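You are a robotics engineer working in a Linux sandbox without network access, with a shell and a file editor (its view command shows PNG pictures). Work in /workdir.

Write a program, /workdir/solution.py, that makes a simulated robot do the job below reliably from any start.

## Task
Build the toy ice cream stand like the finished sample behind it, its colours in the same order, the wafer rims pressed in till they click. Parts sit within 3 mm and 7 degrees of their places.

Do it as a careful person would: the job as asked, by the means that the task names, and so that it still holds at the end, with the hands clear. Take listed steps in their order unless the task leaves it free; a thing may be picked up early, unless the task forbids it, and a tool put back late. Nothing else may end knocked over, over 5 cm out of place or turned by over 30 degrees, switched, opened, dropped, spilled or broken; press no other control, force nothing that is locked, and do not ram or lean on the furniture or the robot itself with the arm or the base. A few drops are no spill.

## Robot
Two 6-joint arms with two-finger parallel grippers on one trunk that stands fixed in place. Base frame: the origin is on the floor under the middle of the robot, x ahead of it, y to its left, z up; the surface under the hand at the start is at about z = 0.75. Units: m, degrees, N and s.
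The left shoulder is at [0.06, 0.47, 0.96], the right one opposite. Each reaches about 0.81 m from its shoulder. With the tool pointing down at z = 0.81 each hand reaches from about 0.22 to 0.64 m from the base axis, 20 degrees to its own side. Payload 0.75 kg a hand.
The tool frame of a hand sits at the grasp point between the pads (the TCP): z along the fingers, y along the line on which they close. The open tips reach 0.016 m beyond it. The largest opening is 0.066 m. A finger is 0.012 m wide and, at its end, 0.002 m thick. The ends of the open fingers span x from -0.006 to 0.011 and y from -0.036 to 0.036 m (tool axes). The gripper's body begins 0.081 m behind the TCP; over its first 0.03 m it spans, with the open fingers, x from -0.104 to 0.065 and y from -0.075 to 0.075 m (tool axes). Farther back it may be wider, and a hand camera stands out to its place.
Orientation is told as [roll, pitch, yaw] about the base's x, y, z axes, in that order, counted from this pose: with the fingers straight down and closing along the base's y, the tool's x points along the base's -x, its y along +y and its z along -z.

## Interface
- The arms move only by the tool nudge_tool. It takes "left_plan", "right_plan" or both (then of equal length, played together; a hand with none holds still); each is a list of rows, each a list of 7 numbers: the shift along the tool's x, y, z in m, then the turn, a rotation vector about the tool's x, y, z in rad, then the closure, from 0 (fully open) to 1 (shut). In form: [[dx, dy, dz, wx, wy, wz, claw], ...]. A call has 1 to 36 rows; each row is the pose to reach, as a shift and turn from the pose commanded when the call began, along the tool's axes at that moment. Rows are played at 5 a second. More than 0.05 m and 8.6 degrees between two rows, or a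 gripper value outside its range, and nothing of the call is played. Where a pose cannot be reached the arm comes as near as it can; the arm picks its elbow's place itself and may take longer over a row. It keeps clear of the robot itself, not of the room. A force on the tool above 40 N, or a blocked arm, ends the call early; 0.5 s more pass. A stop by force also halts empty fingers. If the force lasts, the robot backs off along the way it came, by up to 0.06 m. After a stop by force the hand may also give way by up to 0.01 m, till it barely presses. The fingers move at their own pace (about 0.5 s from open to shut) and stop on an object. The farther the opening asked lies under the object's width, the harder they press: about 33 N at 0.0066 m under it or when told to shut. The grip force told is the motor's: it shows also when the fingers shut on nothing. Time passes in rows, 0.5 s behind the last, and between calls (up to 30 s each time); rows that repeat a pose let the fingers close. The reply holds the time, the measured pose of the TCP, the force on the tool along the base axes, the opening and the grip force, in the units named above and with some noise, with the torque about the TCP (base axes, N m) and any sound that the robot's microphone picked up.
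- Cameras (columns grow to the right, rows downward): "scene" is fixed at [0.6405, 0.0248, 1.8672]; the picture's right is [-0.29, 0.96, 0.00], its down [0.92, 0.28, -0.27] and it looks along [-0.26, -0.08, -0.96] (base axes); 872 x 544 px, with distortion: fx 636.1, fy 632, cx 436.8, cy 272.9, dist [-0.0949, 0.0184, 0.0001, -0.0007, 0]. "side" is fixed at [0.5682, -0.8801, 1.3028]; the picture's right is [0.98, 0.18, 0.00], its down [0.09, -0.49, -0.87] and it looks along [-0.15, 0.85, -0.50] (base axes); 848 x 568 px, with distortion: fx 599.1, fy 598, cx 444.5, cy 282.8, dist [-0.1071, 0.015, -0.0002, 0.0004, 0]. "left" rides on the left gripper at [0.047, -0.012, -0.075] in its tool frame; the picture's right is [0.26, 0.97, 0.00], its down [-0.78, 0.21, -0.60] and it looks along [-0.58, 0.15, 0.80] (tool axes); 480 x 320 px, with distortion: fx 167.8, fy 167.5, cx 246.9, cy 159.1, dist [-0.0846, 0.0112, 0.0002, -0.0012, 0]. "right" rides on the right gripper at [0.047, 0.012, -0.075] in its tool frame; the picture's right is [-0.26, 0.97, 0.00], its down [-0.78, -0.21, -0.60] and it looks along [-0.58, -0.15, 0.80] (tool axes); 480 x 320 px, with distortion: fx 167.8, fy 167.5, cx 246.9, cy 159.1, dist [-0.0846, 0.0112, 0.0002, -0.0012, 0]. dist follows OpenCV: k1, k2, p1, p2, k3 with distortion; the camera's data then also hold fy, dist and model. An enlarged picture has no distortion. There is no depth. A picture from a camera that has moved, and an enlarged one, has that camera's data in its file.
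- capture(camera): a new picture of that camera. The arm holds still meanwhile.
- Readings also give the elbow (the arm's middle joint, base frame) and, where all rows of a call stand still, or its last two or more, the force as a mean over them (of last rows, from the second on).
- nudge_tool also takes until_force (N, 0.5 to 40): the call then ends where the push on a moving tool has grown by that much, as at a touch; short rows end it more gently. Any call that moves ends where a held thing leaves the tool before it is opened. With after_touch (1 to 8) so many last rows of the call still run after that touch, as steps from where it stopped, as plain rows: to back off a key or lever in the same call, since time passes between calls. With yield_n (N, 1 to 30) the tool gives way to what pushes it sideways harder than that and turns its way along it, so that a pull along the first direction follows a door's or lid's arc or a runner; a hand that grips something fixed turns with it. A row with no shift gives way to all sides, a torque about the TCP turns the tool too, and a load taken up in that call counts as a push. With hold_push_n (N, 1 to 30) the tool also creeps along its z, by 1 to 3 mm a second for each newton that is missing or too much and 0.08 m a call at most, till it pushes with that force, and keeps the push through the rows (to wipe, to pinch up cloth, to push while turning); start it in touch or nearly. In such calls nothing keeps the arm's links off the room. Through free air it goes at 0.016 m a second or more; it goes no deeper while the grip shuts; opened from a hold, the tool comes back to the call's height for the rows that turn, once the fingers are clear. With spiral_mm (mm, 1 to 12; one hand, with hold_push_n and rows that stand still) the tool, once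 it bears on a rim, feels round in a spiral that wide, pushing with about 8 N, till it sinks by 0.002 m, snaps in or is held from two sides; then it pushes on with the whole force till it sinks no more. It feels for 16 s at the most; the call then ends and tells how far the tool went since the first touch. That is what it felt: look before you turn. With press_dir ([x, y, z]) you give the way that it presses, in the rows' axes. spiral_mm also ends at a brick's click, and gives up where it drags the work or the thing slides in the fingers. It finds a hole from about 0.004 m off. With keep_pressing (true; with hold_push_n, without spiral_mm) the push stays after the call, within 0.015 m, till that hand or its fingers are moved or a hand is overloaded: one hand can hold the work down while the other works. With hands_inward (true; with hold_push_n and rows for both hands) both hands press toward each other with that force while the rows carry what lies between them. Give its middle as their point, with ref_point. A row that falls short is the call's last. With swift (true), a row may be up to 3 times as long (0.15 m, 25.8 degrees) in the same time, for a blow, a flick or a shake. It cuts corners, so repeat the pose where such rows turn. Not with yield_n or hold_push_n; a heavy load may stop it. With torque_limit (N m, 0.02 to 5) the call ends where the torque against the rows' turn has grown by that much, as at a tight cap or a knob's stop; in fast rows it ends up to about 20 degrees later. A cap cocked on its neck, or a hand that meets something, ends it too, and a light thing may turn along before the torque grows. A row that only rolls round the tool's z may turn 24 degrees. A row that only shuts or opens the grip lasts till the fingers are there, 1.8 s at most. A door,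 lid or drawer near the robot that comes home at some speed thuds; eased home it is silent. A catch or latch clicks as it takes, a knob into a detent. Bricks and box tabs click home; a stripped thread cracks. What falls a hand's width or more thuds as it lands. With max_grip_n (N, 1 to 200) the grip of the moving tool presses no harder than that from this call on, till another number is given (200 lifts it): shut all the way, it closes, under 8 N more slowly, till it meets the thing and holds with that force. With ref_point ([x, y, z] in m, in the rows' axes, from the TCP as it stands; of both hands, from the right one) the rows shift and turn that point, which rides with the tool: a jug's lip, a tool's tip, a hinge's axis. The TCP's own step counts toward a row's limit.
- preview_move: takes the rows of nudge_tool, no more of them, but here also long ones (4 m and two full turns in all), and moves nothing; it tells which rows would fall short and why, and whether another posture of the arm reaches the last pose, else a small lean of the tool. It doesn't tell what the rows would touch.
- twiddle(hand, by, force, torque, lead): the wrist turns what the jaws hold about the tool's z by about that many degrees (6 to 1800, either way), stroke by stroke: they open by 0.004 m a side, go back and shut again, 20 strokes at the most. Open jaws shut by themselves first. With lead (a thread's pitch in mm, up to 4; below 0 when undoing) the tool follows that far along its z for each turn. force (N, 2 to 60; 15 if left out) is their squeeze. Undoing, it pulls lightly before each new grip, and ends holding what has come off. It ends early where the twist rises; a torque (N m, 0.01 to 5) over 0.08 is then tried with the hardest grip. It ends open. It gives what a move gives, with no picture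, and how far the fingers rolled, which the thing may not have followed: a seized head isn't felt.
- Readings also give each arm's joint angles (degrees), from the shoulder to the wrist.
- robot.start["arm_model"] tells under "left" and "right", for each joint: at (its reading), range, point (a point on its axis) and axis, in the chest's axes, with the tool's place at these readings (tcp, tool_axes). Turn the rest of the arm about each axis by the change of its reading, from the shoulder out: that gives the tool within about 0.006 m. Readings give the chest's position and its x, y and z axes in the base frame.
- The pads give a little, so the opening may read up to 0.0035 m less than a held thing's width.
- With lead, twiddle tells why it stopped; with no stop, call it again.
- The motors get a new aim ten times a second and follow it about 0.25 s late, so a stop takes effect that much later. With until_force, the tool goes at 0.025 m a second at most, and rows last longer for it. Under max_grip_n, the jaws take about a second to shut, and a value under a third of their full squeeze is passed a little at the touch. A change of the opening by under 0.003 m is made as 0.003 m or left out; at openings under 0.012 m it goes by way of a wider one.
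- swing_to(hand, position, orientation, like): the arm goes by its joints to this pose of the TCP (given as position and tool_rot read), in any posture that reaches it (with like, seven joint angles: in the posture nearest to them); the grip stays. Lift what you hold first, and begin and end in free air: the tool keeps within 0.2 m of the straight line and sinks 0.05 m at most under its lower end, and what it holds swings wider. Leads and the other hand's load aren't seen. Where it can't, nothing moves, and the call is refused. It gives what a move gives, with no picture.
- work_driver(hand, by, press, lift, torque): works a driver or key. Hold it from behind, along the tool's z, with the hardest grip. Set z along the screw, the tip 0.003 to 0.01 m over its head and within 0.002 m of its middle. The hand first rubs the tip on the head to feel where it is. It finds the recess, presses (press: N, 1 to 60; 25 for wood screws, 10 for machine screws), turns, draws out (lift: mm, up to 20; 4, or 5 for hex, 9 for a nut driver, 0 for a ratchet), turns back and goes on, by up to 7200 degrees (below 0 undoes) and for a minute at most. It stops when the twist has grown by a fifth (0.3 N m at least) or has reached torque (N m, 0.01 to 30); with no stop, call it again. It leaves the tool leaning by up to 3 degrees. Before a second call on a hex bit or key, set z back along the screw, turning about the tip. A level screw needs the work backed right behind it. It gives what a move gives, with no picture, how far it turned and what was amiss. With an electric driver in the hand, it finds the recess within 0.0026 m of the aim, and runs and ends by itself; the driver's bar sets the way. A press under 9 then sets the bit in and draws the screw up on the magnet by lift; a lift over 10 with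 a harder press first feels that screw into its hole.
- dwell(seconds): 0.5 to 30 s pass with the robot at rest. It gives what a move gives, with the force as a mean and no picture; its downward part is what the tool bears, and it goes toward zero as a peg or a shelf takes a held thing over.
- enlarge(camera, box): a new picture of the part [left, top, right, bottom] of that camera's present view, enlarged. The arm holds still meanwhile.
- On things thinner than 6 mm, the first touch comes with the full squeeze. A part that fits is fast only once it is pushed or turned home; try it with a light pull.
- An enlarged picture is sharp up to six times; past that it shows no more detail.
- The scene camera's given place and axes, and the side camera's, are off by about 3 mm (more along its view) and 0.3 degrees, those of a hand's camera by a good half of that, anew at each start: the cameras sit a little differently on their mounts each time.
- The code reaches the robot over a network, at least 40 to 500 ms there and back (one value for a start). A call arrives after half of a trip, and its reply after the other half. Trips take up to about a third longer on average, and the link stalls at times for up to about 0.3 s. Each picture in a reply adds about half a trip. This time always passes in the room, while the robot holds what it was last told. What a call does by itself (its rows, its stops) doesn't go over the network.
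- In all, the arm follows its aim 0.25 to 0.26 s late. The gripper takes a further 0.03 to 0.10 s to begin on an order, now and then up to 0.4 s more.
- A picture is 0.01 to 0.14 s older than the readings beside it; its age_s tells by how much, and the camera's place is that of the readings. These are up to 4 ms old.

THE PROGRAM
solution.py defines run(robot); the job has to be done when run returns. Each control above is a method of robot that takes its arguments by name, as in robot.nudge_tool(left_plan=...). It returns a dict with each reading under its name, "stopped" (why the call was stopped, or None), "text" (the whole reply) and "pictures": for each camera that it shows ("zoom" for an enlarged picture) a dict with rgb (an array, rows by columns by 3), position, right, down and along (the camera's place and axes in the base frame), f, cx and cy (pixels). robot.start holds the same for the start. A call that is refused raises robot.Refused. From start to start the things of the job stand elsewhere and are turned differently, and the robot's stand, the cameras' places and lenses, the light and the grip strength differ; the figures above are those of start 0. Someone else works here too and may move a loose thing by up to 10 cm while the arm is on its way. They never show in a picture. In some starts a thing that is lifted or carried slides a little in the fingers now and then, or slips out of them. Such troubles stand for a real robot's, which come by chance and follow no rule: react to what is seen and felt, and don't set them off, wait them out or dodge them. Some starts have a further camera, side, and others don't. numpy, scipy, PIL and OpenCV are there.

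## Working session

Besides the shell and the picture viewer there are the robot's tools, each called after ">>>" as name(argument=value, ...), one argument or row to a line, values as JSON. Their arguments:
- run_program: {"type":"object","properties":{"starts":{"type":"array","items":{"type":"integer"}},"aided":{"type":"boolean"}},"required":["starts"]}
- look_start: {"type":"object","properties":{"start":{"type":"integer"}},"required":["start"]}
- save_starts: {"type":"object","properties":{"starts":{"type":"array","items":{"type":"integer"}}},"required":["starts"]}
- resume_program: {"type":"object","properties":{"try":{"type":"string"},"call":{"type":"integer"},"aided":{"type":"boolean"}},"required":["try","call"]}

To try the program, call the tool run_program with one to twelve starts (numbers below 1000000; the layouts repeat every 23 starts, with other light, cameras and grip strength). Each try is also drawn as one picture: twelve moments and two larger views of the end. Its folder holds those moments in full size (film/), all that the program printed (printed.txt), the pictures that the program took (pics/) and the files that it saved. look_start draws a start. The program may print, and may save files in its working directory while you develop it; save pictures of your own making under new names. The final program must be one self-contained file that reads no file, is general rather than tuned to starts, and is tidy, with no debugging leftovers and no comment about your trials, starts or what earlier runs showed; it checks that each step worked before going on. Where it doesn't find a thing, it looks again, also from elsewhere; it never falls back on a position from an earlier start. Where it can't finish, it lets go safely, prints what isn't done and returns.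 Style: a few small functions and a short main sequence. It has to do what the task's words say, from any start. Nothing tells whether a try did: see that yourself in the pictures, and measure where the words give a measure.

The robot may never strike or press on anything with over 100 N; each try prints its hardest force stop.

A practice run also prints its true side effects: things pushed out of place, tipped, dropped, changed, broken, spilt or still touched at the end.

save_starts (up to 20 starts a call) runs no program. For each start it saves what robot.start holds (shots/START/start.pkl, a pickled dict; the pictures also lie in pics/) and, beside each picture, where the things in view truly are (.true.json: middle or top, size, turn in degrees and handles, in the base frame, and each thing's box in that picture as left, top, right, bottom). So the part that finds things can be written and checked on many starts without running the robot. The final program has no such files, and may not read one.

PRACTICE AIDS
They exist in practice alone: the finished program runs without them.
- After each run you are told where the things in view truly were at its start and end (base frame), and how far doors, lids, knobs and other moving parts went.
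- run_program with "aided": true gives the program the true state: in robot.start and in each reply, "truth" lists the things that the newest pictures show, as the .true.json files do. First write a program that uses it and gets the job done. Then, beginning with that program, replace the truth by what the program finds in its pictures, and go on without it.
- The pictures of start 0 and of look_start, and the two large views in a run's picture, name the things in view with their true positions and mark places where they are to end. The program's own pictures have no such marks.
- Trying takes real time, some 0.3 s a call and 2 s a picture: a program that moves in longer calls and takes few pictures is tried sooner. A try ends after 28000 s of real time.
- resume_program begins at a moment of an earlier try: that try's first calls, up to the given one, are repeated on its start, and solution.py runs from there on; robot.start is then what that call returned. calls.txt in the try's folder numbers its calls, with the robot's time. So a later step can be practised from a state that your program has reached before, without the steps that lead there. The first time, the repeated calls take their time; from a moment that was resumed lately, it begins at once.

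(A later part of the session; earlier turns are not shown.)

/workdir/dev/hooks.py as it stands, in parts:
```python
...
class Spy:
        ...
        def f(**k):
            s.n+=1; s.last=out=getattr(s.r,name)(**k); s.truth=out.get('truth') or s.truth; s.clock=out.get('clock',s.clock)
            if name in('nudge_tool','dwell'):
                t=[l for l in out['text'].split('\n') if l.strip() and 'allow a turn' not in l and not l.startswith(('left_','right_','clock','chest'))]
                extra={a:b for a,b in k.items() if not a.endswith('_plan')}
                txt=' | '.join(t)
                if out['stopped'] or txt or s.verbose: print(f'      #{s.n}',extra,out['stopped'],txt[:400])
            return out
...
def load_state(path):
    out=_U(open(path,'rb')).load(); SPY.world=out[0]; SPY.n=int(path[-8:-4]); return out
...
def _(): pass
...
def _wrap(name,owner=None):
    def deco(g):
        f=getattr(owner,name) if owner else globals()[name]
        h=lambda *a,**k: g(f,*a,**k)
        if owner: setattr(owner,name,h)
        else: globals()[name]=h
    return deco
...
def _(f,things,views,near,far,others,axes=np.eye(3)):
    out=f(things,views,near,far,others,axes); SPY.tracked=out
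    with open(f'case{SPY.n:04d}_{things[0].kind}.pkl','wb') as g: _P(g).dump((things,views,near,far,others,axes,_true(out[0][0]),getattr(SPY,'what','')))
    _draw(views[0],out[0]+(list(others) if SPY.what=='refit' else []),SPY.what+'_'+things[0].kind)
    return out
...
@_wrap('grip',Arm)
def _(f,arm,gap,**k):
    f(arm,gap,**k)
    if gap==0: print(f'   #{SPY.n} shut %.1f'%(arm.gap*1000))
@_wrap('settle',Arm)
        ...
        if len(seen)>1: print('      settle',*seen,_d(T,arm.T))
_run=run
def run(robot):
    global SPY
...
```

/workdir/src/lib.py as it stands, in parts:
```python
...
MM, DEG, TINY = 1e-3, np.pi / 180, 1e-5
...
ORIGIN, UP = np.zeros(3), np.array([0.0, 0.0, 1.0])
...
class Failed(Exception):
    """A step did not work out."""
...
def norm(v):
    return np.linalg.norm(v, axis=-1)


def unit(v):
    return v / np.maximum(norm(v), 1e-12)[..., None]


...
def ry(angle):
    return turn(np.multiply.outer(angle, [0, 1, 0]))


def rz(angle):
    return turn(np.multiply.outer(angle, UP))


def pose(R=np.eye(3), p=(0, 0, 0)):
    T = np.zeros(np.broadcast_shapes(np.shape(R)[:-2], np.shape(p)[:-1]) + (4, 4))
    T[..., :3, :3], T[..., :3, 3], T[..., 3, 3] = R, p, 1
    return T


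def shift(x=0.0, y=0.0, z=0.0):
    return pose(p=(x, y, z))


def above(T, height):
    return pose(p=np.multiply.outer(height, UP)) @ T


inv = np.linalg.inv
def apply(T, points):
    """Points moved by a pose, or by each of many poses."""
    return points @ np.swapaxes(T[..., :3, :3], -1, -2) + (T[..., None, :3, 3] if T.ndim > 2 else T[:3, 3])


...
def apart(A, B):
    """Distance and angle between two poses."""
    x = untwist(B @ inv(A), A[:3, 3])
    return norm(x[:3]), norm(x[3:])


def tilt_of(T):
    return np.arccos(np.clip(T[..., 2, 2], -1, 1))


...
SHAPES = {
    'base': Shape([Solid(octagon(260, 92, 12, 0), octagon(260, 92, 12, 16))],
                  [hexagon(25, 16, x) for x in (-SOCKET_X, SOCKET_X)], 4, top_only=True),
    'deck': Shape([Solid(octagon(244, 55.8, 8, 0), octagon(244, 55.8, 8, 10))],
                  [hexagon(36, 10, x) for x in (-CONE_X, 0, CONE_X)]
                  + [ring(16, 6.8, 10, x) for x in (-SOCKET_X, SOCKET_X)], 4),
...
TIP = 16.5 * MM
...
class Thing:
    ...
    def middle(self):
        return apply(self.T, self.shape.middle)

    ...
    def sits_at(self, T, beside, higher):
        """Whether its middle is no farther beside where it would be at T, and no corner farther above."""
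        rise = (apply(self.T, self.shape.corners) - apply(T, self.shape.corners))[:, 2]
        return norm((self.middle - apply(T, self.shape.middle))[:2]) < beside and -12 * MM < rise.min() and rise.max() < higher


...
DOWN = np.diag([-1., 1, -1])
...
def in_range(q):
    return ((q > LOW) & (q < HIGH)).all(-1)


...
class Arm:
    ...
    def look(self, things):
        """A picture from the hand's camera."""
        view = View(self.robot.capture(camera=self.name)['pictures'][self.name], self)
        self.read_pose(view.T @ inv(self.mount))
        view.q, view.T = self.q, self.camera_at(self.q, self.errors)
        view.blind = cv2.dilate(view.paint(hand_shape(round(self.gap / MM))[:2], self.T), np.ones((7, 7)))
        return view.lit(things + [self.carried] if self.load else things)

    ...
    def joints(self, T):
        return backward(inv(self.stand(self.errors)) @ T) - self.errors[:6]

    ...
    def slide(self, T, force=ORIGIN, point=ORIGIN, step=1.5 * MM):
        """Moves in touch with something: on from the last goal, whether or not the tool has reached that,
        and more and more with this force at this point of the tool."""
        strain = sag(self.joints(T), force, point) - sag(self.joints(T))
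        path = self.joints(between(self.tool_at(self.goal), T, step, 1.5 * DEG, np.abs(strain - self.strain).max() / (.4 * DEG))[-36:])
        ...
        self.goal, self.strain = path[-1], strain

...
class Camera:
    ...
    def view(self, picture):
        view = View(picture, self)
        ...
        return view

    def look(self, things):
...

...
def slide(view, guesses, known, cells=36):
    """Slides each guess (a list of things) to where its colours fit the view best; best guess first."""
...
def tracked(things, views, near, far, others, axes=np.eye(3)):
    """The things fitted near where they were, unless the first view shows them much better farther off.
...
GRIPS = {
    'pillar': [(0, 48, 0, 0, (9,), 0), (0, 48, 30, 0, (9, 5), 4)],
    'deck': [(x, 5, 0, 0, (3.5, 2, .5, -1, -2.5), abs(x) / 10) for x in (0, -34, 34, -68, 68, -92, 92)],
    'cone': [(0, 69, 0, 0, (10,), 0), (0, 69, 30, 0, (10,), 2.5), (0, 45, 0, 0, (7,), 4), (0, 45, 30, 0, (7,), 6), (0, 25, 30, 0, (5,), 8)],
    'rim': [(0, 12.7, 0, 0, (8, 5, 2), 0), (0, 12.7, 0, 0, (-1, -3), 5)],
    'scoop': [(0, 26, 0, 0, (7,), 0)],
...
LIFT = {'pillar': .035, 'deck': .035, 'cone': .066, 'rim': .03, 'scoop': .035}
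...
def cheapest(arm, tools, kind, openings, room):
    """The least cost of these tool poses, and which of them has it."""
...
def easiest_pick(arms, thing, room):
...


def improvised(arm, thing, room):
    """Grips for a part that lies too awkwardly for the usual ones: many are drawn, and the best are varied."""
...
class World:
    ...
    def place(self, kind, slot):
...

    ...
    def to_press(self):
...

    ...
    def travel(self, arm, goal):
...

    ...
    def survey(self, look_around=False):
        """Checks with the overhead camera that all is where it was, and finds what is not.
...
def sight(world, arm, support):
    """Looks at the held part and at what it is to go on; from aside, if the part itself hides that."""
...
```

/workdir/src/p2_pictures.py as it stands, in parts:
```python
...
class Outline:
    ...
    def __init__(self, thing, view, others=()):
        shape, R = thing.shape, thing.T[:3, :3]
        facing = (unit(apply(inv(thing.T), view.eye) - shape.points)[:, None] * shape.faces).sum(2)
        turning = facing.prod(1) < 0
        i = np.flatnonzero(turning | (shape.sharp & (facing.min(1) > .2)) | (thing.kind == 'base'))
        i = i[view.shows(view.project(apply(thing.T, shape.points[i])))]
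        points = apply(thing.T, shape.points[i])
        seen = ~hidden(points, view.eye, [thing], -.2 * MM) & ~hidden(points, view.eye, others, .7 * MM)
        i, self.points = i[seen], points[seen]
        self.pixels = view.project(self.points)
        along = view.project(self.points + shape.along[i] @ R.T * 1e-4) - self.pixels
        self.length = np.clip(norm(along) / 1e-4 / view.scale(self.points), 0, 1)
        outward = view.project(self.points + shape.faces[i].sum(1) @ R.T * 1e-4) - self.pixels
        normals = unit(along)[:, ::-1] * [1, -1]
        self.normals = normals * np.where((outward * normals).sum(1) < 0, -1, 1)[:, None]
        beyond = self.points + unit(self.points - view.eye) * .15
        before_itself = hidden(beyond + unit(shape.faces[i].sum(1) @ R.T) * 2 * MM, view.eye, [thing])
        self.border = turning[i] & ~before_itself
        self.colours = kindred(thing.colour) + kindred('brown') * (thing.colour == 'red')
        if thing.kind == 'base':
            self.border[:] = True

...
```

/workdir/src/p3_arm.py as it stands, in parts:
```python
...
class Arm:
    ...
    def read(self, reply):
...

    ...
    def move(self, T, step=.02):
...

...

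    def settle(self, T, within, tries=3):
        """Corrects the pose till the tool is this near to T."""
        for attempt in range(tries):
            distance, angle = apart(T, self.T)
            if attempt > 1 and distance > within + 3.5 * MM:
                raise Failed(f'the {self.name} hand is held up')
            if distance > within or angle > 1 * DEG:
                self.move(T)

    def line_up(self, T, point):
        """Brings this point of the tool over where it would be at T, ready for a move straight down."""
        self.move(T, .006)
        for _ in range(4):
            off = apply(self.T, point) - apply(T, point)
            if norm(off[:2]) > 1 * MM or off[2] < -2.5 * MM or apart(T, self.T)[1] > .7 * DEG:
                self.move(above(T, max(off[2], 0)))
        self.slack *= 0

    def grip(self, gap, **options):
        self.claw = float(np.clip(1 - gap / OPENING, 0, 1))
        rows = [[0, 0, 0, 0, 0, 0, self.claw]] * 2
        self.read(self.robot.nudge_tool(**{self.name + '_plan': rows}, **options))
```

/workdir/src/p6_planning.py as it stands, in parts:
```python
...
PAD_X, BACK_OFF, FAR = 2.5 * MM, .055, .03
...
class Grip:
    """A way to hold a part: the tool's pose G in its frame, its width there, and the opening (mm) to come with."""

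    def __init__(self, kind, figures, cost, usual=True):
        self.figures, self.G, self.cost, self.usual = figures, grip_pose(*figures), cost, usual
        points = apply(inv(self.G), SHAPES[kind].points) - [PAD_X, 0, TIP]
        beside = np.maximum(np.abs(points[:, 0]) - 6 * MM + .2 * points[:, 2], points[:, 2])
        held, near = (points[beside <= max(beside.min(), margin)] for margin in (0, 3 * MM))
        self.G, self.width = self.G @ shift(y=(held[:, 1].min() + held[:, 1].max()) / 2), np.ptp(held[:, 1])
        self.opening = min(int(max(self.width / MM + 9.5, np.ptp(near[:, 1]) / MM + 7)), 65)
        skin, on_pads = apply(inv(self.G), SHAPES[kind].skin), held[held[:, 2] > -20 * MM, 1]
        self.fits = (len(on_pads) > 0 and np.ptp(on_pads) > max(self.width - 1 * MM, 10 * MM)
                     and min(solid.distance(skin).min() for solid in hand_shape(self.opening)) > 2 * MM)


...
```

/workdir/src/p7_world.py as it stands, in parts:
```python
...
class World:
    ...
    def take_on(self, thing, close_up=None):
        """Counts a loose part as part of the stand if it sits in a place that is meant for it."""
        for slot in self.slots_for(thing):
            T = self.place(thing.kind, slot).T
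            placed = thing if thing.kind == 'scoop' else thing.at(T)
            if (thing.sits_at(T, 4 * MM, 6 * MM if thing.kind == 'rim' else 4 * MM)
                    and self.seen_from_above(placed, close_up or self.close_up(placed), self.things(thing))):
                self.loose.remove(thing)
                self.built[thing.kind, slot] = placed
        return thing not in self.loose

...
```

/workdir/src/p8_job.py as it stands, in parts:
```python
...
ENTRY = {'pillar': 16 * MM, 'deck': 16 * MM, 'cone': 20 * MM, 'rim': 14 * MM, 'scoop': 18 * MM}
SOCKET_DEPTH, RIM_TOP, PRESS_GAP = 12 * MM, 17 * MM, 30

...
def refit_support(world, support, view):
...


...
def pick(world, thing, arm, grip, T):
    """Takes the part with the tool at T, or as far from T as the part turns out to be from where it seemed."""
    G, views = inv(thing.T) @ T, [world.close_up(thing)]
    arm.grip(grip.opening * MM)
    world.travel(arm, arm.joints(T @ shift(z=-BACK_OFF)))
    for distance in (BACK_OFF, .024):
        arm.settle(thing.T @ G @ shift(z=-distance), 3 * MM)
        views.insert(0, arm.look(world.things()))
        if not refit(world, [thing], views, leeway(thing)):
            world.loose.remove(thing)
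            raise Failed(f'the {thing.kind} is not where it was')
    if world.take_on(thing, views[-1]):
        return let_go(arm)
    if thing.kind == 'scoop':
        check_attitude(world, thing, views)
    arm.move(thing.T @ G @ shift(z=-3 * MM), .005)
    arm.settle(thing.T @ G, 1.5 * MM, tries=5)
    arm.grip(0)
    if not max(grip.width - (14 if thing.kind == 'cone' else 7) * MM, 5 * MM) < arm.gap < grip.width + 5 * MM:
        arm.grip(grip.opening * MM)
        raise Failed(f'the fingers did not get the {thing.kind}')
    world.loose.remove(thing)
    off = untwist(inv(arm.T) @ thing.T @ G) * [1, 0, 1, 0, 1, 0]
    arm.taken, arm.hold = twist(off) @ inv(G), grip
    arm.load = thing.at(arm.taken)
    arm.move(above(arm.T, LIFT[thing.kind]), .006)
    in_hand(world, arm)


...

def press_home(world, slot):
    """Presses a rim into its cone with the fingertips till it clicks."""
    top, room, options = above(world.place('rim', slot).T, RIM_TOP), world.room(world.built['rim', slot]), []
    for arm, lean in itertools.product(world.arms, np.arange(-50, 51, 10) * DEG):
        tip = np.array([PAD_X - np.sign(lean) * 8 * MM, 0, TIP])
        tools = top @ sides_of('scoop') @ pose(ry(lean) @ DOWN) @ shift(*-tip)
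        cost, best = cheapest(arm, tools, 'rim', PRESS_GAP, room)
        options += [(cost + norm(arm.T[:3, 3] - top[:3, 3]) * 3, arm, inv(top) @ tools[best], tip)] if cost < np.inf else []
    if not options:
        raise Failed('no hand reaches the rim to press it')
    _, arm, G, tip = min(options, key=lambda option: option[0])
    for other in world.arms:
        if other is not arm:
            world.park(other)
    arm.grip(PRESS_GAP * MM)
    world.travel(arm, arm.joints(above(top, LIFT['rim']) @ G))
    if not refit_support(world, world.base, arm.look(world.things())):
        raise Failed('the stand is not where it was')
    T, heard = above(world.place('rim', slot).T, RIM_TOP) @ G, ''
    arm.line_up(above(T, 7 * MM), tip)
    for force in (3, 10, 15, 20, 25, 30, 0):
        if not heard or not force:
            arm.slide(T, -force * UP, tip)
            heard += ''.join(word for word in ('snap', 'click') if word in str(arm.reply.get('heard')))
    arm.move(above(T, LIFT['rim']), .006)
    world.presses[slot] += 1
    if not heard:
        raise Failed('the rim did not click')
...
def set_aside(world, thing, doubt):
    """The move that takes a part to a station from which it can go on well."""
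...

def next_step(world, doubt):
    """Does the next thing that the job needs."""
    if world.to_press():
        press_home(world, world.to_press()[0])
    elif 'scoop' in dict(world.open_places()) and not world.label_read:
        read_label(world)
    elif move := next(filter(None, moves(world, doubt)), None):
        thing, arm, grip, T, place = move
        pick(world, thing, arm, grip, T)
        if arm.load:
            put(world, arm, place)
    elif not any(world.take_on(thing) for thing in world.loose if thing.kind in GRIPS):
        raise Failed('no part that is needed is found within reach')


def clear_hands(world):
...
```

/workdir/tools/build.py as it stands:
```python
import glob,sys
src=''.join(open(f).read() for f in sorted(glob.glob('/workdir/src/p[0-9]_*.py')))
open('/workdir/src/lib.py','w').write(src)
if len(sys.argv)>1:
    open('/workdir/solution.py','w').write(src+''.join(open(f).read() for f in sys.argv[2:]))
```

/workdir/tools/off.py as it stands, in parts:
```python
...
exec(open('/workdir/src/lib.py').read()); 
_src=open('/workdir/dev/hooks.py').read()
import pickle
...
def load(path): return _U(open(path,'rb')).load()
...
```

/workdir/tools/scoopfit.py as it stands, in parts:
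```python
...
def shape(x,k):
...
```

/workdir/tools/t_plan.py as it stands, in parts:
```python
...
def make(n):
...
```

View /workdir/v/a.png

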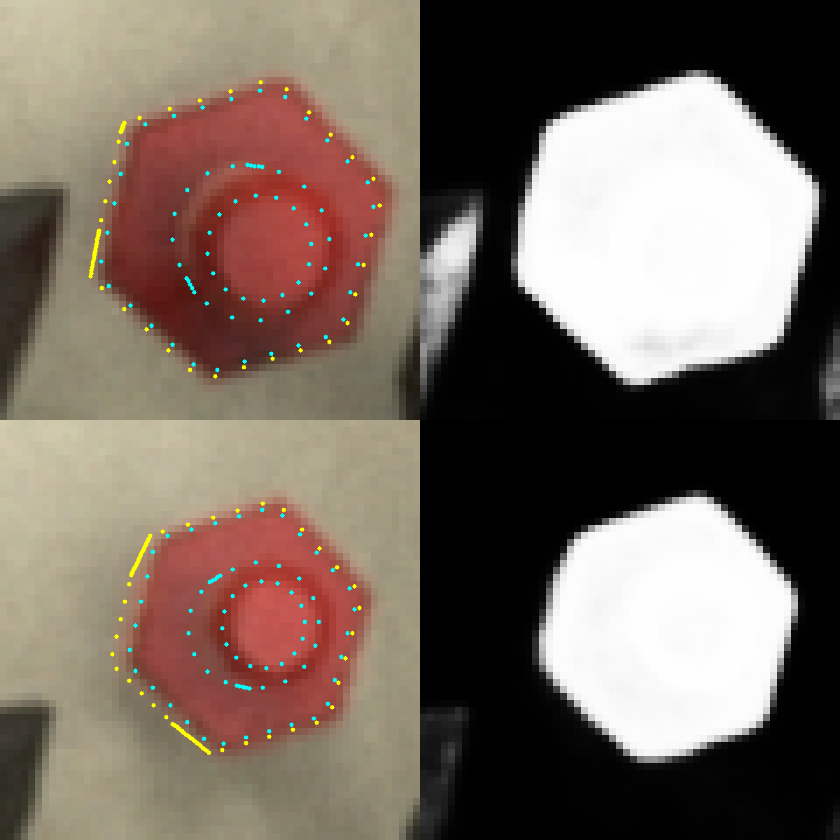

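```bash
cd /workdir
cat tools/t_share.py | head -30; ls runs/029*; python - <<'E'
import sys; sys.path.insert(0,'tools'); from sub import sub
sub('src/p3_arm.py',(("    def settle(self","    def line_up("),'''    def settle(self, T, within, tries=3):
        """Corrects the pose till the tool is this near to T, or for so many tries if it is not far off."""
        misses = 0
        for attempt in itertools.count():
            distance, angle = apart(T, self.T)
            misses = misses + 1 if distance > within + 3 * MM else 0
            if misses > 2:
                raise Failed(f'the {self.name} hand is held up')
            if not misses and (attempt >= tries or (distance < within and angle < 1 * DEG)):
                return
            self.move(T)

'''),
("def grip(self, gap, **options):","def grip(self, gap, force=200):"),
("{self.name + '_plan': rows}, **options))","{self.name + '_plan': rows}, max_grip_n=force))"))
sub('src/p6_planning.py',('''its width there, and the opening (mm) to come with."""''','''its width there, the opening (mm) to come with,
    and the force to hold it with: a cone's taper would shoot it out of a hard grip."""'''),
("        points = apply(inv(self.G), SHAPES[kind].points) - [PAD_X, 0, TIP]\n","        self.force = 15 if kind == 'cone' and figures[1] < 62 else 200\n        points = apply(inv(self.G), SHAPES[kind].points) - [PAD_X, 0, TIP]\n"))
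sub('src/p8_job.py',("    arm.grip(0)\n","    for force in (7, grip.force):\n        arm.grip(0, force)\n"))
sub('src/p7_world.py',("thing.sits_at(T, 4 * MM, 6 * MM if thing.kind == 'rim' else 4 * MM)","thing.sits_at(T, 8 * MM if thing.kind == 'cone' else 4 * MM, 6 * MM if thing.kind == 'rim' else 4 * MM)"))
s=open('dev/hooks.py').read()
s=s.replace("def _(f,arm,gap,**k):\n    f(arm,gap,**k)\n    if gap==0: print(f'   #{SPY.n} shut %.1f'%(arm.gap*1000))","def _(f,arm,gap,*a):\n    f(arm,gap,*a)\n    if gap==0: print(f'   #{SPY.n} shut {a} %.1f'%(arm.gap*1000))")
open('dev/hooks.py','w').write(s)
E
grep -n "def settle" -A14 src/p3_arm.py
```

```text
import re,glob,sys,numpy as np,collections
rows=collections.defaultdict(list)
for f in sorted(sum([glob.glob(f'/workdir/runs/{p}*_start*/log.txt') for p in sys.argv[1:]],[])):
    kind=None; state=''
    for l in open(f):
        m=re.search(r'PICK (\w+)',l)
        if m: kind=m[1]; state='pick'
        if ' PUT ' in l: state='put'
        if ' PRESS ' in l: state='press'
        m=re.search(r'#(\d+) (refit (\w+)|in_hand).*share ([\d.]+)(.*)ERR\[(.*)\] (\S+)',l)
        if m:
            e=np.linalg.norm([float(x) for x in m[6].split()]); k=('hand '+kind) if m[2]=='in_hand' else f'{state} {m[3]}'
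            rows[k].append((float(m[4]),e,abs(float(m[7])),f.split('/')[-2]+'#'+m[1]))
for k,v in sorted(rows.items()):
    a=np.array([x[:3] for x in v]); bad=(a[:,1]>3)|(a[:,2]>5)
    print(k,len(a),'good share pct 0,2,10,50',np.percentile(a[~bad,0],[0,2,10,50]).round(2),'err50/95',np.percentile(a[~bad,1],[50,95]).round(1))
    print('     bad:',*['%.2f/%.0f/%.0f %s;'%x for x,b in zip(v,bad) if b and x[0]>.3][:14])
pics
202:    def settle(self, T, within, tries=3):
203-        """Corrects the pose till the tool is this near to T, or for so many tries if it is not far off."""
204-        misses = 0
205-        for attempt in itertools.count():
206-            distance, angle = apart(T, self.T)
207-            misses = misses + 1 if distance > within + 3 * MM else 0
208-            if misses > 2:
209-                raise Failed(f'the {self.name} hand is held up')
210-            if not misses and (attempt >= tries or (distance < within and angle < 1 * DEG)):
211-                return
212-            self.move(T)
213-
214-    def line_up(self, T, point):
215-        """Brings this point of the tool over where it would be at T, ready for a move straight down."""
216-        self.move(T, .006)
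```

```bash
cd /workdir && cat > tools/t_cases.py <<'E'
"""t_cases.py TAG RUNGLOB...: re-runs tracked() on saved cases, stores share and error"""
exec(open('/workdir/tools/off.py').read())
out={}
for f in sorted(sum([glob.glob(f'/workdir/runs/{p}*/case*.pkl') for p in sys.argv[2:]],[])):
    things,views,near,far,others,axes,true,what=load(f)
    if not true: continue
    CHANCE=np.random.default_rng(0)
    found,share,fo=tracked(things,views,near,far,others,axes); t=found[0]
    out[f[14:]]=(what,t.kind,share,fo,norm(t.middle-true[0])*1000,abs(tilt_of(t.T)/DEG-true[1]))
pickle.dump(out,open(f'/workdir/v/cases_{sys.argv[1]}.pkl','wb'))
E
cat > tools/t_cmp.py <<'E'
import pickle,sys,numpy as np,collections
A,B=[pickle.load(open(f'/workdir/v/cases_{t}.pkl','rb')) for t in sys.argv[1:3]]
g=collections.defaultdict(list)
for k in A: g[A[k][:2]].append(k)
for key,ks in sorted(g.items()):
    for name,D in (('old',A),('new',B)):
        a=np.array([D[k][2:] for k in ks],float); bad=(a[:,2]>3)|(a[:,3]>5)
        print(*key,name,len(a),'good share',np.percentile(a[~bad,0],[0,2,10,50]).round(2),'err',np.percentile(a[~bad,2],[50,95]).round(2),'far',int(a[:,1].sum()),'bad',bad.sum(),'bad accepted',(bad&(a[:,0]>np.where(a[:,1],.55,.35))).sum())
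E
export OMP_NUM_THREADS=1 OPENBLAS_NUM_THREADS=1; python tools/t_cases.py old 038 039 & sleep 8; python - <<'E'
import sys; sys.path.insert(0,'tools'); from sub import sub
sub('src/p2_pictures.py',(("        i = np.flatnonzero(turning | (shape","        i = i[view.shows"),'''        end_on = np.abs((sight * shape.along).sum(1)) > .985
        i = np.flatnonzero((turning | (shape.sharp & (facing.min(1) > .2)) | (thing.kind == 'base')) & ~end_on)
'''),
("        facing = (unit(apply(inv(thing.T), view.eye) - shape.points)[:, None] * shape.faces).sum(2)\n","        sight = unit(apply(inv(thing.T), view.eye) - shape.points)\n        facing = (sight[:, None] * shape.faces).sum(2)\n"))
E
time python tools/t_cases.py new 038 039; wait; python tools/t_cmp.py old new
```

```text
hand cone old 142 good share [0.54 0.64 0.77 0.94] err [1.58 2.47] far 2 bad 7 bad accepted 7
hand cone new 142 good share [0.54 0.64 0.77 0.94] err [1.58 2.47] far 2 bad 7 bad accepted 7
hand deck old 42 good share [0.95 0.97 0.98 1.  ] err [0.71 1.32] far 0 bad 0 bad accepted 0
hand deck new 42 good share [0.94 0.96 0.98 1.  ] err [0.71 1.32] far 0 bad 0 bad accepted 0
hand pillar old 63 good share [0.72 0.87 0.91 1.  ] err [0.97 1.74] far 0 bad 0 bad accepted 0
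hand pillar new 63 good share [0.87 0.87 0.93 1.  ] err [0.96 1.74] far 0 bad 0 bad accepted 0
hand rim old 96 good share [0.88 0.9  0.94 1.  ] err [1.03 1.79] far 1 bad 0 bad accepted 0
hand rim new 96 good share [0.87 0.9  0.94 1.  ] err [1.05 1.79] far 1 bad 0 bad accepted 0
hand scoop old 103 good share [0.53 0.56 0.72 0.92] err [1.09 1.92] far 2 bad 2 bad accepted 2
hand scoop new 103 good share [0.53 0.56 0.72 0.91] err [1.09 1.92] far 2 bad 2 bad accepted 2
refit base old 101 good share [0.   0.   0.13 0.75] err [0.66 1.17] far 0 bad 0 bad accepted 0
refit base new 101 good share [0.   0.   0.13 0.75] err [0.66 1.17] far 0 bad 0 bad accepted 0
refit cone old 152 good share [0.55 0.68 0.82 0.98] err [0.85 1.94] far 6 bad 7 bad accepted 7
refit cone new 152 good share [0.55 0.67 0.82 0.98] err [0.85 1.94] far 6 bad 7 bad accepted 7
refit deck old 350 good share [0.4  0.56 0.69 0.86] err [0.77 1.73] far 1 bad 3 bad accepted 2
refit deck new 350 good share [0.4  0.56 0.69 0.86] err [0.77 1.73] far 1 bad 3 bad accepted 2
refit pillar old 68 good share [0.22 0.45 0.79 0.97] err [0.47 1.17] far 1 bad 0 bad accepted 0
refit pillar new 68 good share [0.37 0.63 0.79 0.99] err [0.47 1.17] far 1 bad 0 bad accepted 0
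refit rim old 90 good share [0.44 0.62 0.77 0.94] err [0.79 1.73] far 1 bad 0 bad accepted 0
refit rim new 90 good share [0.44 0.59 0.76 0.94] err [0.79 1.74] far 1 bad 0 bad accepted 0
refit scoop old 105 good share [0.44 0.55 0.71 0.85] err [0.67 1.68] far 2 bad 3 bad accepted 0
refit scoop new 105 good share [0.44 0.54 0.71 0.85] err [0.68 1.67] far 2 bad 3 bad accepted 0
real	2m38.575s
user	4m42.165s
sys	0m31.967s
```

```bash
cd /workdir && ls runs/029*/pics; ls runs | grep 029
```

```text
000_left.json
000_left.png
000_right.json
000_right.png
000_scene.json
000_scene.png
000_side.json
000_side.png
029_start8
```

View /workdir/runs/029_start8/pics/000_scene.png

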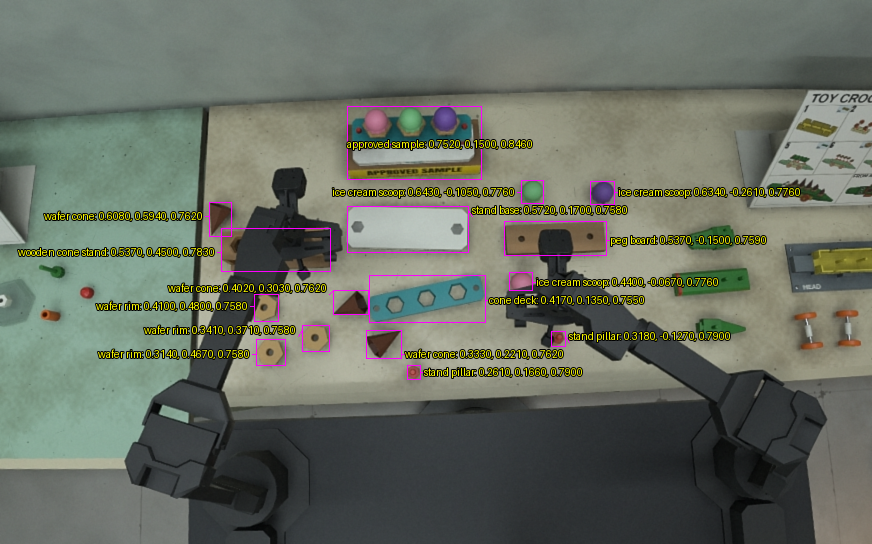

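```bash
cd /workdir && cat shots/8/pics/000_scene.true.json | head -c 1500; echo; ls shots/8 shots/8/pics
```

```text
{"time_s": 0.0, "things": [{"name": "stand base", "centre": [0.572, 0.17, 0.758], "size": [0.26, 0.092, 0.016], "yaw": 86.0, "tilt": 0, "foot_top_z": [0.75, 0.766], "box": [347, 206, 468, 252]}, {"name": "cone deck", "centre": [0.417, 0.135, 0.755], "size": [0.244, 0.056, 0.01], "yaw": -80.0, "tilt": 0, "foot_top_z": [0.75, 0.76], "box": [369, 275, 485, 322]}, {"name": "stand pillar", "centre": [0.261, 0.166, 0.79], "size": [0.028, 0.024, 0.08], "yaw": 5.0, "tilt": 0, "foot_top_z": [0.75, 0.83], "box": [407, 365, 420, 379]}, {"name": "stand pillar", "centre": [0.318, -0.127, 0.79], "size": [0.028, 0.024, 0.08], "yaw": 16.0, "tilt": 0, "foot_top_z": [0.75, 0.83], "box": [551, 331, 565, 346]}, {"name": "wafer cone", "centre": [0.608, 0.594, 0.762], "size": [0.055, 0.048, 0.07], "yaw": 94.0, "tilt": 72, "foot_top_z": [0.717, 0.807], "box": [209, 202, 231, 236]}, {"name": "ice cream scoop", "centre": [0.44, -0.067, 0.776], "size": [0.047, 0.047, 0.052], "yaw": -162.0, "tilt": 0, "foot_top_z": [0.75, 0.801], "box": [509, 272, 532, 290]}, {"name": "wafer cone", "centre": [0.402, 0.303, 0.762], "size": [0.055, 0.048, 0.07], "yaw": 47.0, "tilt": 72, "foot_top_z": [0.717, 0.807], "box": [333, 290, 368, 314]}, {"name": "ice cream scoop", "centre": [0.643, -0.105, 0.776], "size": [0.047, 0.047, 0.052], "yaw": 4.0, "tilt": 0, "foot_top_z": [0.75, 0.801], "box": [521, 180, 543, 203]}, {"name": "wafer cone", "centre": [0.333, 0.221, 0.762], "size": [0.055, 0.048, 0.07], "yaw": -177.0, "til
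shots/8:
pics
start.pkl

shots/8/pics:
000_left.json
000_left.png
000_left.true.json
000_right.json
000_right.png
000_right.true.json
000_scene.json
000_scene.png
000_scene.true.json
000_side.json
000_side.png
000_side.true.json
```

```bash
cd /workdir && tail -32 runs/035_start12/log.txt | grep -v " at \[" | cut -c1-260 | tail -16; ls runs/035_start12/*.pkl | grep -v case | tail -4; cat tools/t_plan.py
```

```text
      shows scoop 1.00
      shows scoop 0.91
      shows rim 0.95
   #578 survey new: [] missing []
      TRUE base [0.526, 0.053, 0.758] -88.0 de(0,1,73;0,0) pi(108,0,44;0,0) pi(-108,1,44;0,0) co(68,1,61;0,0) sc(-68,1,117;-15,0) co(0,1,61;0,0) co(-68,1,61;0,0) sc(69,2,117;14,0) ri(68,1,96;0,0) ri(0,1,96;1,0) ri(-68,1,96;0,0)
      shows scoop 1.00
      shows scoop 0.92
      shows rim 0.95
   #618 survey new: [('scoop', [643.0, -4.0, 774.0], 117)] missing []
      TRUE base [0.526, 0.053, 0.758] -88.0 de(0,1,73;0,0) pi(108,0,44;0,0) pi(-108,1,44;0,0) co(68,1,61;0,0) sc(-68,1,117;-15,0) co(0,1,61;0,0) co(-68,1,61;0,0) sc(69,2,117;14,0) ri(68,1,96;0,0) ri(0,1,96;1,0) ri(-68,1,96;0,0)
      shows scoop 1.00
      shows scoop 0.92
      shows rim 0.95
   #658 survey new: [('scoop', [643.0, -4.0, 774.0], 117)] missing []
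      TRUE base [0.526, 0.053, 0.758] -88.0 de(0,1,73;0,0) pi(108,0,44;0,0) pi(-108,1,44;0,0) co(68,1,61;0,0) sc(-68,1,117;-15,0) co(0,1,61;0,0) co(-68,1,61;0,0) sc(69,2,117;14,0) ri(68,1,96;0,0) ri(0,1,96;1,0) ri(-68,1,96;0,0)
Not done: scoop 2
runs/035_start12/survey0542.pkl
runs/035_start12/survey0576.pkl
runs/035_start12/survey0578.pkl
runs/035_start12/survey0618.pkl
exec(open('/workdir/tools/off.py').read())
import time
class R0:
    start=pickle.load(open('/workdir/shots/0/start.pkl','rb'))
def make(n):
    sample,base,loose,errors,flavours,clutter=pickle.load(open(f'/workdir/v/begin{n}.pkl','rb'))
    w=World(R0); w.sample=[Thing(*k) for k in sample]; w.base=Thing(*base); w.loose=[Thing(*k) for k in loose]; w.flavours=flavours; w.close_up=lambda t:1; w.seen_from_above=lambda *a:1; w.clutter=clutter
    for a,e in zip(w.arms,errors): a.errors=e; a.q=PARK*a.mirror(a.side)
    return w
def lean_of(G): return np.arctan2(-G[:2,2]@(rz(np.pi/2)@G[:3,1])[:2],-G[2,2])/DEG
def one(n):
    t0=time.time(); w=make(n%23); out=[]; worst=0
    if n>=23:
        rng=np.random.default_rng(n)
        for t in [w.loose[i] for i in rng.choice(len(w.loose),3,replace=False)]:
            if t.kind in GRIPS and not any(lies_over(t,o) or lies_over(o,t) for o in w.things(t)):
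                for _ in range(30):
                    a=rng.uniform(0,7); T=shift(*(rng.uniform(.05,.1)*np.array([np.cos(a),np.sin(a),0])))@t.T
                    if w.room(t).clearance(t.shape.solids,T[None])>.01 and .26<T[0,3]<.68: t.T=T; break
    for i in range(30):
        if not w.open_places(): break
        m=next(filter(None,moves(w,0)),None)
        if not m: out.append('STUCK %s %s'%(w.open_places(),[(t.middle*1000).round() for t in w.loose if t.kind==w.open_places()[0][0]])); break
        thing,arm,grip,T,place=m; room=w.room(thing)
        c1=cheapest(arm,T[None],thing.kind,grip.opening,room)[0]
        arm.load,arm.hold=thing.at(inv(grip.G)),grip; p=best_release(arm,[place],room); arm.load=None
        c2=cheapest(arm,(p.T@grip.G)[None],thing.kind,grip.opening,room)[0]
        thing.T=p.T if place.rest is place else place.rest.T; built=place.support is w.base and w.take_on(thing)
        s=thing.kind[:2]+arm.name[0].upper()+('' if built else '>'+(place.support.kind[:2] if place.support else 't' if place.rest is place else 'TIP'))
        if grip.cost>=3 or max(c1,c2)>7: s+='(%s%.0f %.0f/%.0f)'%('w' if grip.usual else 'I',grip.figures[0] or grip.width*1000,c1,c2)
        out.append(s)
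    return f'{n}: {len(out)} {time.time()-t0:.0f}s '+' '.join(out)
if __name__=='__main__':
    from multiprocessing import Pool
    for x in Pool(2).imap(one,[int(a) for a in sys.argv[1:]] or range(23)): print(x,flush=True)
```

```bash
cd /workdir && grep -h -B3 -A3 "is not where it was" runs/03[0-9]_*/log.txt | grep -E "PICK|survey new" | cut -c1-150 | sed -E 's/ t=[0-9]+ cpu=[0-9]+//; s/ +/ /g; s/(left|right) (usual|IMPROV).*//' | head -60
```

```text
#115 PICK pillar red [258.8 -51.4 790. ] tilt 0 
 #127 survey new: [('pillar', [259.0, -51.0, 790.0], 0)] missing []
#309 PICK rim tan [482.7 158.1 758.5] tilt 0 
#272 PICK cone brown [283.7 504.1 776.1] tilt 114 
 #284 survey new: [('cone', [285.0, 504.0, 760.0], 72)] missing []
#517 PICK scoop pink [ 356.5 -232.4 775.8] tilt 0 
#475 PICK scoop green [ 445.2 -340.3 775.8] tilt 0 
#64 PICK scoop green [636.3 91.9 775.8] tilt 0 
 #74 survey new: [('scoop', [643.0, -4.0, 774.0], 117)] missing []
#74 PICK cone brown [558.6 206.9 761.1] tilt 72 
#129 PICK pillar red [268.7 12. 790. ] tilt 0 
 #140 survey new: [('pillar', [269.0, 12.0, 790.0], 0)] missing []
#406 PICK rim tan [413.1 360.8 758.5] tilt 0 
#295 PICK rim tan [386. 342.5 758.5] tilt 0 
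#381 PICK cone brown [ 498.8 -110.2 769.1] tilt 72 
 #394 survey new: [('cone', [499.0, -110.0, 769.0], 72)] missing []
#394 PICK cone brown [ 498.8 -110.2 769.1] tilt 72 
 #404 survey new: [('cone', [499.0, -110.0, 769.0], 72)] missing []
#404 PICK cone brown [ 498.8 -110.2 769.1] tilt 72 
 #415 survey new: [('cone', [499.0, -110.0, 768.0], 72)] missing []
#415 PICK cone brown [ 498.6 -110.3 768.2] tilt 72 
 #426 survey new: [('cone', [499.0, -110.0, 769.0], 72)] missing []
#451 PICK cone brown [ 498.7 -110.3 768.3] tilt 72 
 #466 survey new: [('cone', [499.0, -110.0, 769.0], 72)] missing []
#466 PICK cone brown [ 498.8 -110.2 769.1] tilt 72 
 #478 survey new: [('cone', [499.0, -110.0, 769.0], 72)] missing []
#478 PICK cone brown [ 498.8 -110.2 769.1] tilt 72 
 #489 survey new: [('cone', [499.0, -110.0, 769.0], 72)] missing []
#489 PICK cone brown [ 498.8 -110.2 768.9] tilt 72 
 #501 survey new: [('cone', [499.0, -110.0, 769.0], 72)] missing []
#501 PICK cone brown [ 498.7 -110.3 768.6] tilt 72 
 #511 survey new: [('cone', [499.0, -110.0, 768.0], 72)] missing []
#511 PICK cone brown [ 498.7 -110.3 768.4] tilt 72 
 #522 survey new: [('cone', [499.0, -110.0, 769.0], 72)] missing []
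#522 PICK cone brown [ 498.7 -110.3 768.7] tilt 72 
 #534 survey new: [('cone', [499.0, -110.0, 769.0], 72)] missing []
#534 PICK cone brown [ 498.8 -110.2 769.3] tilt 72 
#65 PICK scoop green [632.4 89.9 775.8] tilt 0 
 #76 survey new: [('scoop', [612.0, 2.0, 773.0], 38)] missing []
#76 PICK cone brown [554.5 204.4 761.2] tilt 72 
 #456 survey new: [] missing []
 #465 survey new: [] missing []
#544 PICK scoop green [ 441.3 -388.1 775.8] tilt 0 
 #555 survey new: [('scoop', [439.0, -443.0, 774.0], 116)] missing []
#560 PICK scoop purple [ 614.1 -357.9 775.8] tilt 0 
 #571 survey new: [('scoop', [629.0, -450.0, 773.0], 39)] missing []
#101 PICK pillar red [251. -50.8 790. ] tilt 0 
 #113 survey new: [('pillar', [251.0, -50.0, 790.0], 0)] missing []
#113 PICK pillar red [251.4 -50.5 790. ] tilt 0 
 #170 survey new: [('deck', [394.0, 35.0, 755.0], 0), ('scoop', [700.0, -227.0, 776.0], 0), ('scoop', [415.0, -250.0, 776.0], 0), ('scoop', [710.0, 
```

```bash
cd /workdir && cat tools/t_odd.py; cat > /tmp/a.py <<'E'
exec(open('/workdir/tools/off.py').read())
import time
w,*_=load('runs/035_start12/pick0074.pkl')
s=[t for t in w.loose if t.kind=='scoop' and t.colour=='green'][0]
print(s.middle*1000,s.T[:3,2],apply(s.T,np.array([0,0,.0289]))*1000,w.sample[0].T[:3,3],[a.errors[:3]/DEG for a in w.arms])
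room=w.room(s)
for arm in w.arms:
    out=s.middle-arm.shoulder; az=np.arctan2(out[1],out[0]); c=apply(s.T,np.array([0,0,.0289]))
    for bite in (7,4,2,0,-4):
        res=[]
        for lean in range(40,71,5):
            for roll in (0,180):
                T=pose(rz(az)@ry(-lean*DEG)@DOWN@rz(roll*DEG),c)@shift(-PAD_X,0,bite*MM-TIP)
                q=arm.joints(T)
                if in_range(q): res.append((lean,roll,round(q[1]/DEG,1),round(float(cheapest(arm,T[None],'scoop',62,room)[0]),1)))
        print(arm.name,bite,res)
t0=time.time(); print([len(improvised(a,s,room)) for a in w.arms],time.time()-t0)
E
python /tmp/a.py
```

```text
exec(open('/workdir/tools/t_plan.py').read().split("def one")[0])
def one(a):
    n,kind,tilt,heading,spot=a; w=make(n); thing=[t for t in w.loose if t.kind==kind][0]; w.loose=[t for t in w.loose if t is thing or t.kind in('rack','board')]
    for t in w.finished(before=kind):
        w.built[t.kind,len(w.built)+5]=t
    thing.T=resting(kind,rz(heading*DEG)@rx(tilt*DEG),np.array(spot)); out=[]; t0=time.time()
    for i in range(5):
        c,m=min(routes(w,thing,w.slots_for(thing)[:1],0),key=lambda f:f[0])
        if not m: out.append('STUCK'); break
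        _,arm,grip,T,place=m; thing.T=place.rest.T
        out.append('%s%s h%.0f tool%.0f>%s%.0f[%.0f]'%(arm.name[0],'' if grip.usual else 'I',grip.figures[1],180-tilt_of(T)/DEG,place.support.kind if place.support else 't',tilt_of(place.T)/DEG,c))
        if place.support is w.base: break
    return f'{a} {time.time()-t0:.0f}s '+' '.join(out)
if __name__=='__main__':
    from multiprocessing import Pool
    jobs=[(0,k,t,h,s) for k,t in (('rim',180),('pillar',90)) for h,s in ((20,(.33,.15)),(140,(.6,-.12)),(250,(.35,-.2)))]
    for x in Pool(2).imap(one,jobs): print(x,flush=True)
[642.8  -4.2 774.1] [ 0.2  0.9 -0.5] [643.8  -1.7 772.7] [0.8 0.  0.8] [array([-0.1,  0.1, -0.7]), array([-1. , -0.3, -0.2])]
left 7 []
left 4 [(55, 0, np.float64(68.3), inf)]
left 2 [(55, 0, np.float64(67.6), inf)]
left 0 [(55, 0, np.float64(67.0), inf)]
left -4 [(50, 0, np.float64(67.5), 7.7), (55, 0, np.float64(65.8), inf)]
right 7 []
right 4 []
right 2 []
right 0 [(55, 0, np.float64(68.2), inf)]
right -4 [(55, 0, np.float64(66.9), inf)]
[0, 0] 0.1501600742340088
```

```bash
cd /workdir && cat > /tmp/a.py <<'E'
exec(open('/workdir/tools/t_plan.py').read().split("def one")[0])
for n in range(23):
    w=make(n)
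    for t in w.loose:
        r=min(norm((t.middle-a.shoulder)[:2]) for a in w.arms)
        if t.kind in GRIPS and r>.7: print(n,t.kind,(t.middle*1000).round(),'%.3f'%r,'%.1f'%easiest_pick(w.arms,t,w.room(t)))
E
python /tmp/a.py; cat dev/x4.py | head -20
```

```text
1 scoop [635. -60. 776.] 0.706 2.3
4 pillar [ 708. -134.  790.] 0.730 5.5
5 pillar [659. -25. 790.] 0.746 5.7
10 cone [635.  47. 761.] 0.714 inf
11 cone [638.  34. 770.] 0.724 inf
15 pillar [613. -32. 790.] 0.705 2.0
18 scoop [650.   8. 776.] 0.749 inf
def experiment(robot):
    world=World(robot); world.begin()
    for width in (41,30,36,18):
        if width==18:
            GRIPS['cone'].append((18,34,30,20,(5,),0)); grips_of.cache_clear()
        world.survey()
        opts=[]
        for thing in [t for t in world.loose if t.kind=='cone']:
            room=world.room(thing)
            for arm in world.arms:
                for g in grips_of('cone'):
                    if round(g.width*1000)==width:
                        T=thing.T@sides_of('cone')@g.G; c,i=cheapest(arm,T,'cone',g.opening,room)
                        if c<np.inf: opts.append((c,thing,arm,g,T[i]))
        if not opts: print('none for',width); continue
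        c,thing,arm,g,T=min(opts,key=lambda o:o[0]); print('COST',c)
        home=Place(None,thing.T.copy())
        try:
            pick(world,thing,arm,g,T)
            for k in range(2):
```

```bash
cd /workdir && python - <<'E'
import sys; sys.path.insert(0,'tools'); from sub import sub
sub('src/p8_job.py',(("def press_home(world, slot):","    if not refit_support(world, world.base, arm.look(world.things())):"),'''def fingertips_on(world, thing, gap):
    """The best way to put the fingertips on top of a part, or None: the arm, its tool's pose, and the point of it that touches."""
    top = shift(*thing.middle[:2], apply(thing.T, thing.shape.corners)[:, 2].max())
    room, options = world.room(thing), []
    for arm, lean in itertools.product(world.arms, np.arange(-55, 56, 5) * DEG):
        tip = np.array([PAD_X - np.sign(lean) * 8 * MM, 0, TIP])
        tools = top @ pose(rz(np.arange(0, 360, 10) * DEG) @ ry(lean) @ DOWN) @ shift(*-tip)
        cost, best = cheapest(arm, tools, 'rim', gap, room)
        options += [(cost + norm(arm.T[:3, 3] - top[:3, 3]) * 3, arm, tools[best], tip)] if cost < np.inf else []
    return min(options, key=lambda option: option[0])[1:] if options else None


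def draw_nearer(world, arm, T, tip):
    """Drags a part toward the shoulder, with the shut fingertips pressed lightly on it."""
    inward = unit((arm.shoulder - T[:3, 3]) * [1, 1, 0])
    arm.grip(0, 7)
    world.travel(arm, arm.joints(above(T, LIFT['rim'])))
    arm.line_up(above(T, 7 * MM), tip)
    for distance in (0, .04):
        arm.slide(shift(*distance * inward) @ T, -3 * UP, tip)
    arm.slide(above(arm.T, 8 * MM))


def press_home(world, slot):
    """Presses a rim into its cone with the fingertips till it clicks."""
    rim = world.built['rim', slot]
    if not (touch := fingertips_on(world, rim, PRESS_GAP)):
        raise Failed('no hand reaches the rim to press it')
    arm, T, tip = touch
    G, heard = inv(rim.T) @ T, ''
    arm.grip(PRESS_GAP * MM)
    world.travel(arm, arm.joints(above(T, LIFT['rim'])))
'''),
("    T, heard = above(world.place('rim', slot).T, RIM_TOP) @ G, ''\n","    T = rim.T @ G\n"),
("SOCKET_DEPTH, RIM_TOP, PRESS_GAP = 12 * MM, 17 * MM, 30","SOCKET_DEPTH, PRESS_GAP = 12 * MM, 30"),
('''def next_step(world, doubt):
    """Does the next thing that the job needs."""
    if world.to_press():
        press_home(world, world.to_press()[0])
''','''def stray(world):
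    """A way to touch a part that lies too far off for any grip, or None."""
    for thing in world.loose:
        if thing.kind in GRIPS and min(norm((thing.middle - arm.shoulder)[:2]) for arm in world.arms) > .72 and not set_aside(world, thing, 0):
            if touch := fingertips_on(world, thing, 0):
                return touch
    return None


def next_step(world, doubt):
    """Does the next thing that the job needs."""
    if world.to_press():
        press_home(world, world.to_press()[0])
    elif touch := stray(world):
        draw_nearer(world, *touch)
'''))
s=open('dev/hooks.py').read()
s=s.replace("_run=run\n","""@_wrap('draw_nearer')
def _(f,world,arm,T,tip):
    print(f'#{SPY.n} DRAW',arm.name,apply(T,tip)*1000,'q',arm.joints(T)/DEG); SPY.log='press'; SPY.T=shift(*apply(T,tip))
    try: return f(world,arm,T,tip)
    finally: SPY.log=None
_run=run
""")
open('dev/hooks.py','w').write(s)
E
cat > dev/x9.py <<'E'
def experiment(robot):
    world,*_=load_state('/workdir/runs/035_start12/pick0074.pkl')
    for k in range(3):
        world.survey()
        next_step(world,0); clear_hands(world)
    world.survey()
E
python tools/build.py x dev/hooks.py dev/x9.py
```

```text
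(no output)
```

>>> resume_program(
  try="035_start12",
  call=74,
  aided=true,
)

```text
start 12: the program ran to its end; ended at 341 s after 79 calls; force stops 0; side effects: none; picture: runs/044_start12/film.png
truly, at the start (base frame, m): stand base middle [0.527, 0.054, 0.758], turned -88.0 degrees; cone deck middle [0.382, 0.045, 0.755], turned 90.0 degrees; stand pillar middle [0.445, -0.112, 0.79], turned -61.0 degrees; stand pillar middle [0.294, 0.018, 0.79], turned -27.0 degrees; wafer cone middle [0.558, 0.209, 0.762], turned 87.0 degrees; ice cream scoop middle [0.316, -0.18, 0.776], turned -166.0 degrees; wafer cone middle [0.589, 0.499, 0.762], turned 109.0 degrees; ice cream scoop middle [0.636, 0.094, 0.776], turned 168.0 degrees; wafer cone middle [0.381, 0.016, 0.772], turned -176.0 degrees; ice cream scoop middle [0.418, -0.259, 0.776], turned 3.0 degrees; wafer rim middle [0.337, 0.431, 0.758], turned -75.0 degrees; wafer rim middle [0.342, 0.291, 0.758], turned -108.0 degrees; wafer rim middle [0.429, 0.272, 0.758], turned -88.0 degrees; wooden cone stand middle [0.545, 0.355, 0.783], turned -88.0 degrees; peg board middle [0.537, -0.25, 0.759], turned -90.0 degrees
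truly, at the end (base frame, m): stand base middle [0.526, 0.052, 0.758], turned -88.0 degrees; cone deck middle [0.382, 0.045, 0.755], turned 90.0 degrees; stand pillar middle [0.529, -0.056, 0.794], turned -148.0 degrees; stand pillar middle [0.294, 0.018, 0.79], turned -27.0 degrees; wafer cone middle [0.445, 0.4, 0.762], turned -106.0 degrees; ice cream scoop middle [0.316, -0.18, 0.776], turned -166.0 degrees; wafer cone middle [0.589, 0.499, 0.762], turned 109.0 degrees; ice cream scoop middle [0.646, -0.003, 0.773], turned -74.0 degrees; wafer cone middle [0.381, 0.016, 0.772], turned -176.0 degrees; ice cream scoop middle [0.418, -0.259, 0.776], turned 3.0 degrees; wafer rim middle [0.337, 0.431, 0.758], turned -75.0 degrees; wafer rim middle [0.342, 0.291, 0.758], turned -108.0 degrees; wafer rim middle [0.429, 0.272, 0.758], turned -88.0 degrees; crocodile tail middle [0.324, -0.6, 0.77], turned -94.0 degrees; crocodile back middle [0.427, -0.59, 0.768], turned -88.0 degrees; crocodile head middle [0.523, -0.599, 0.768], turned -85.0 degrees

END calls 153 clock 339.0 cpu 30
```

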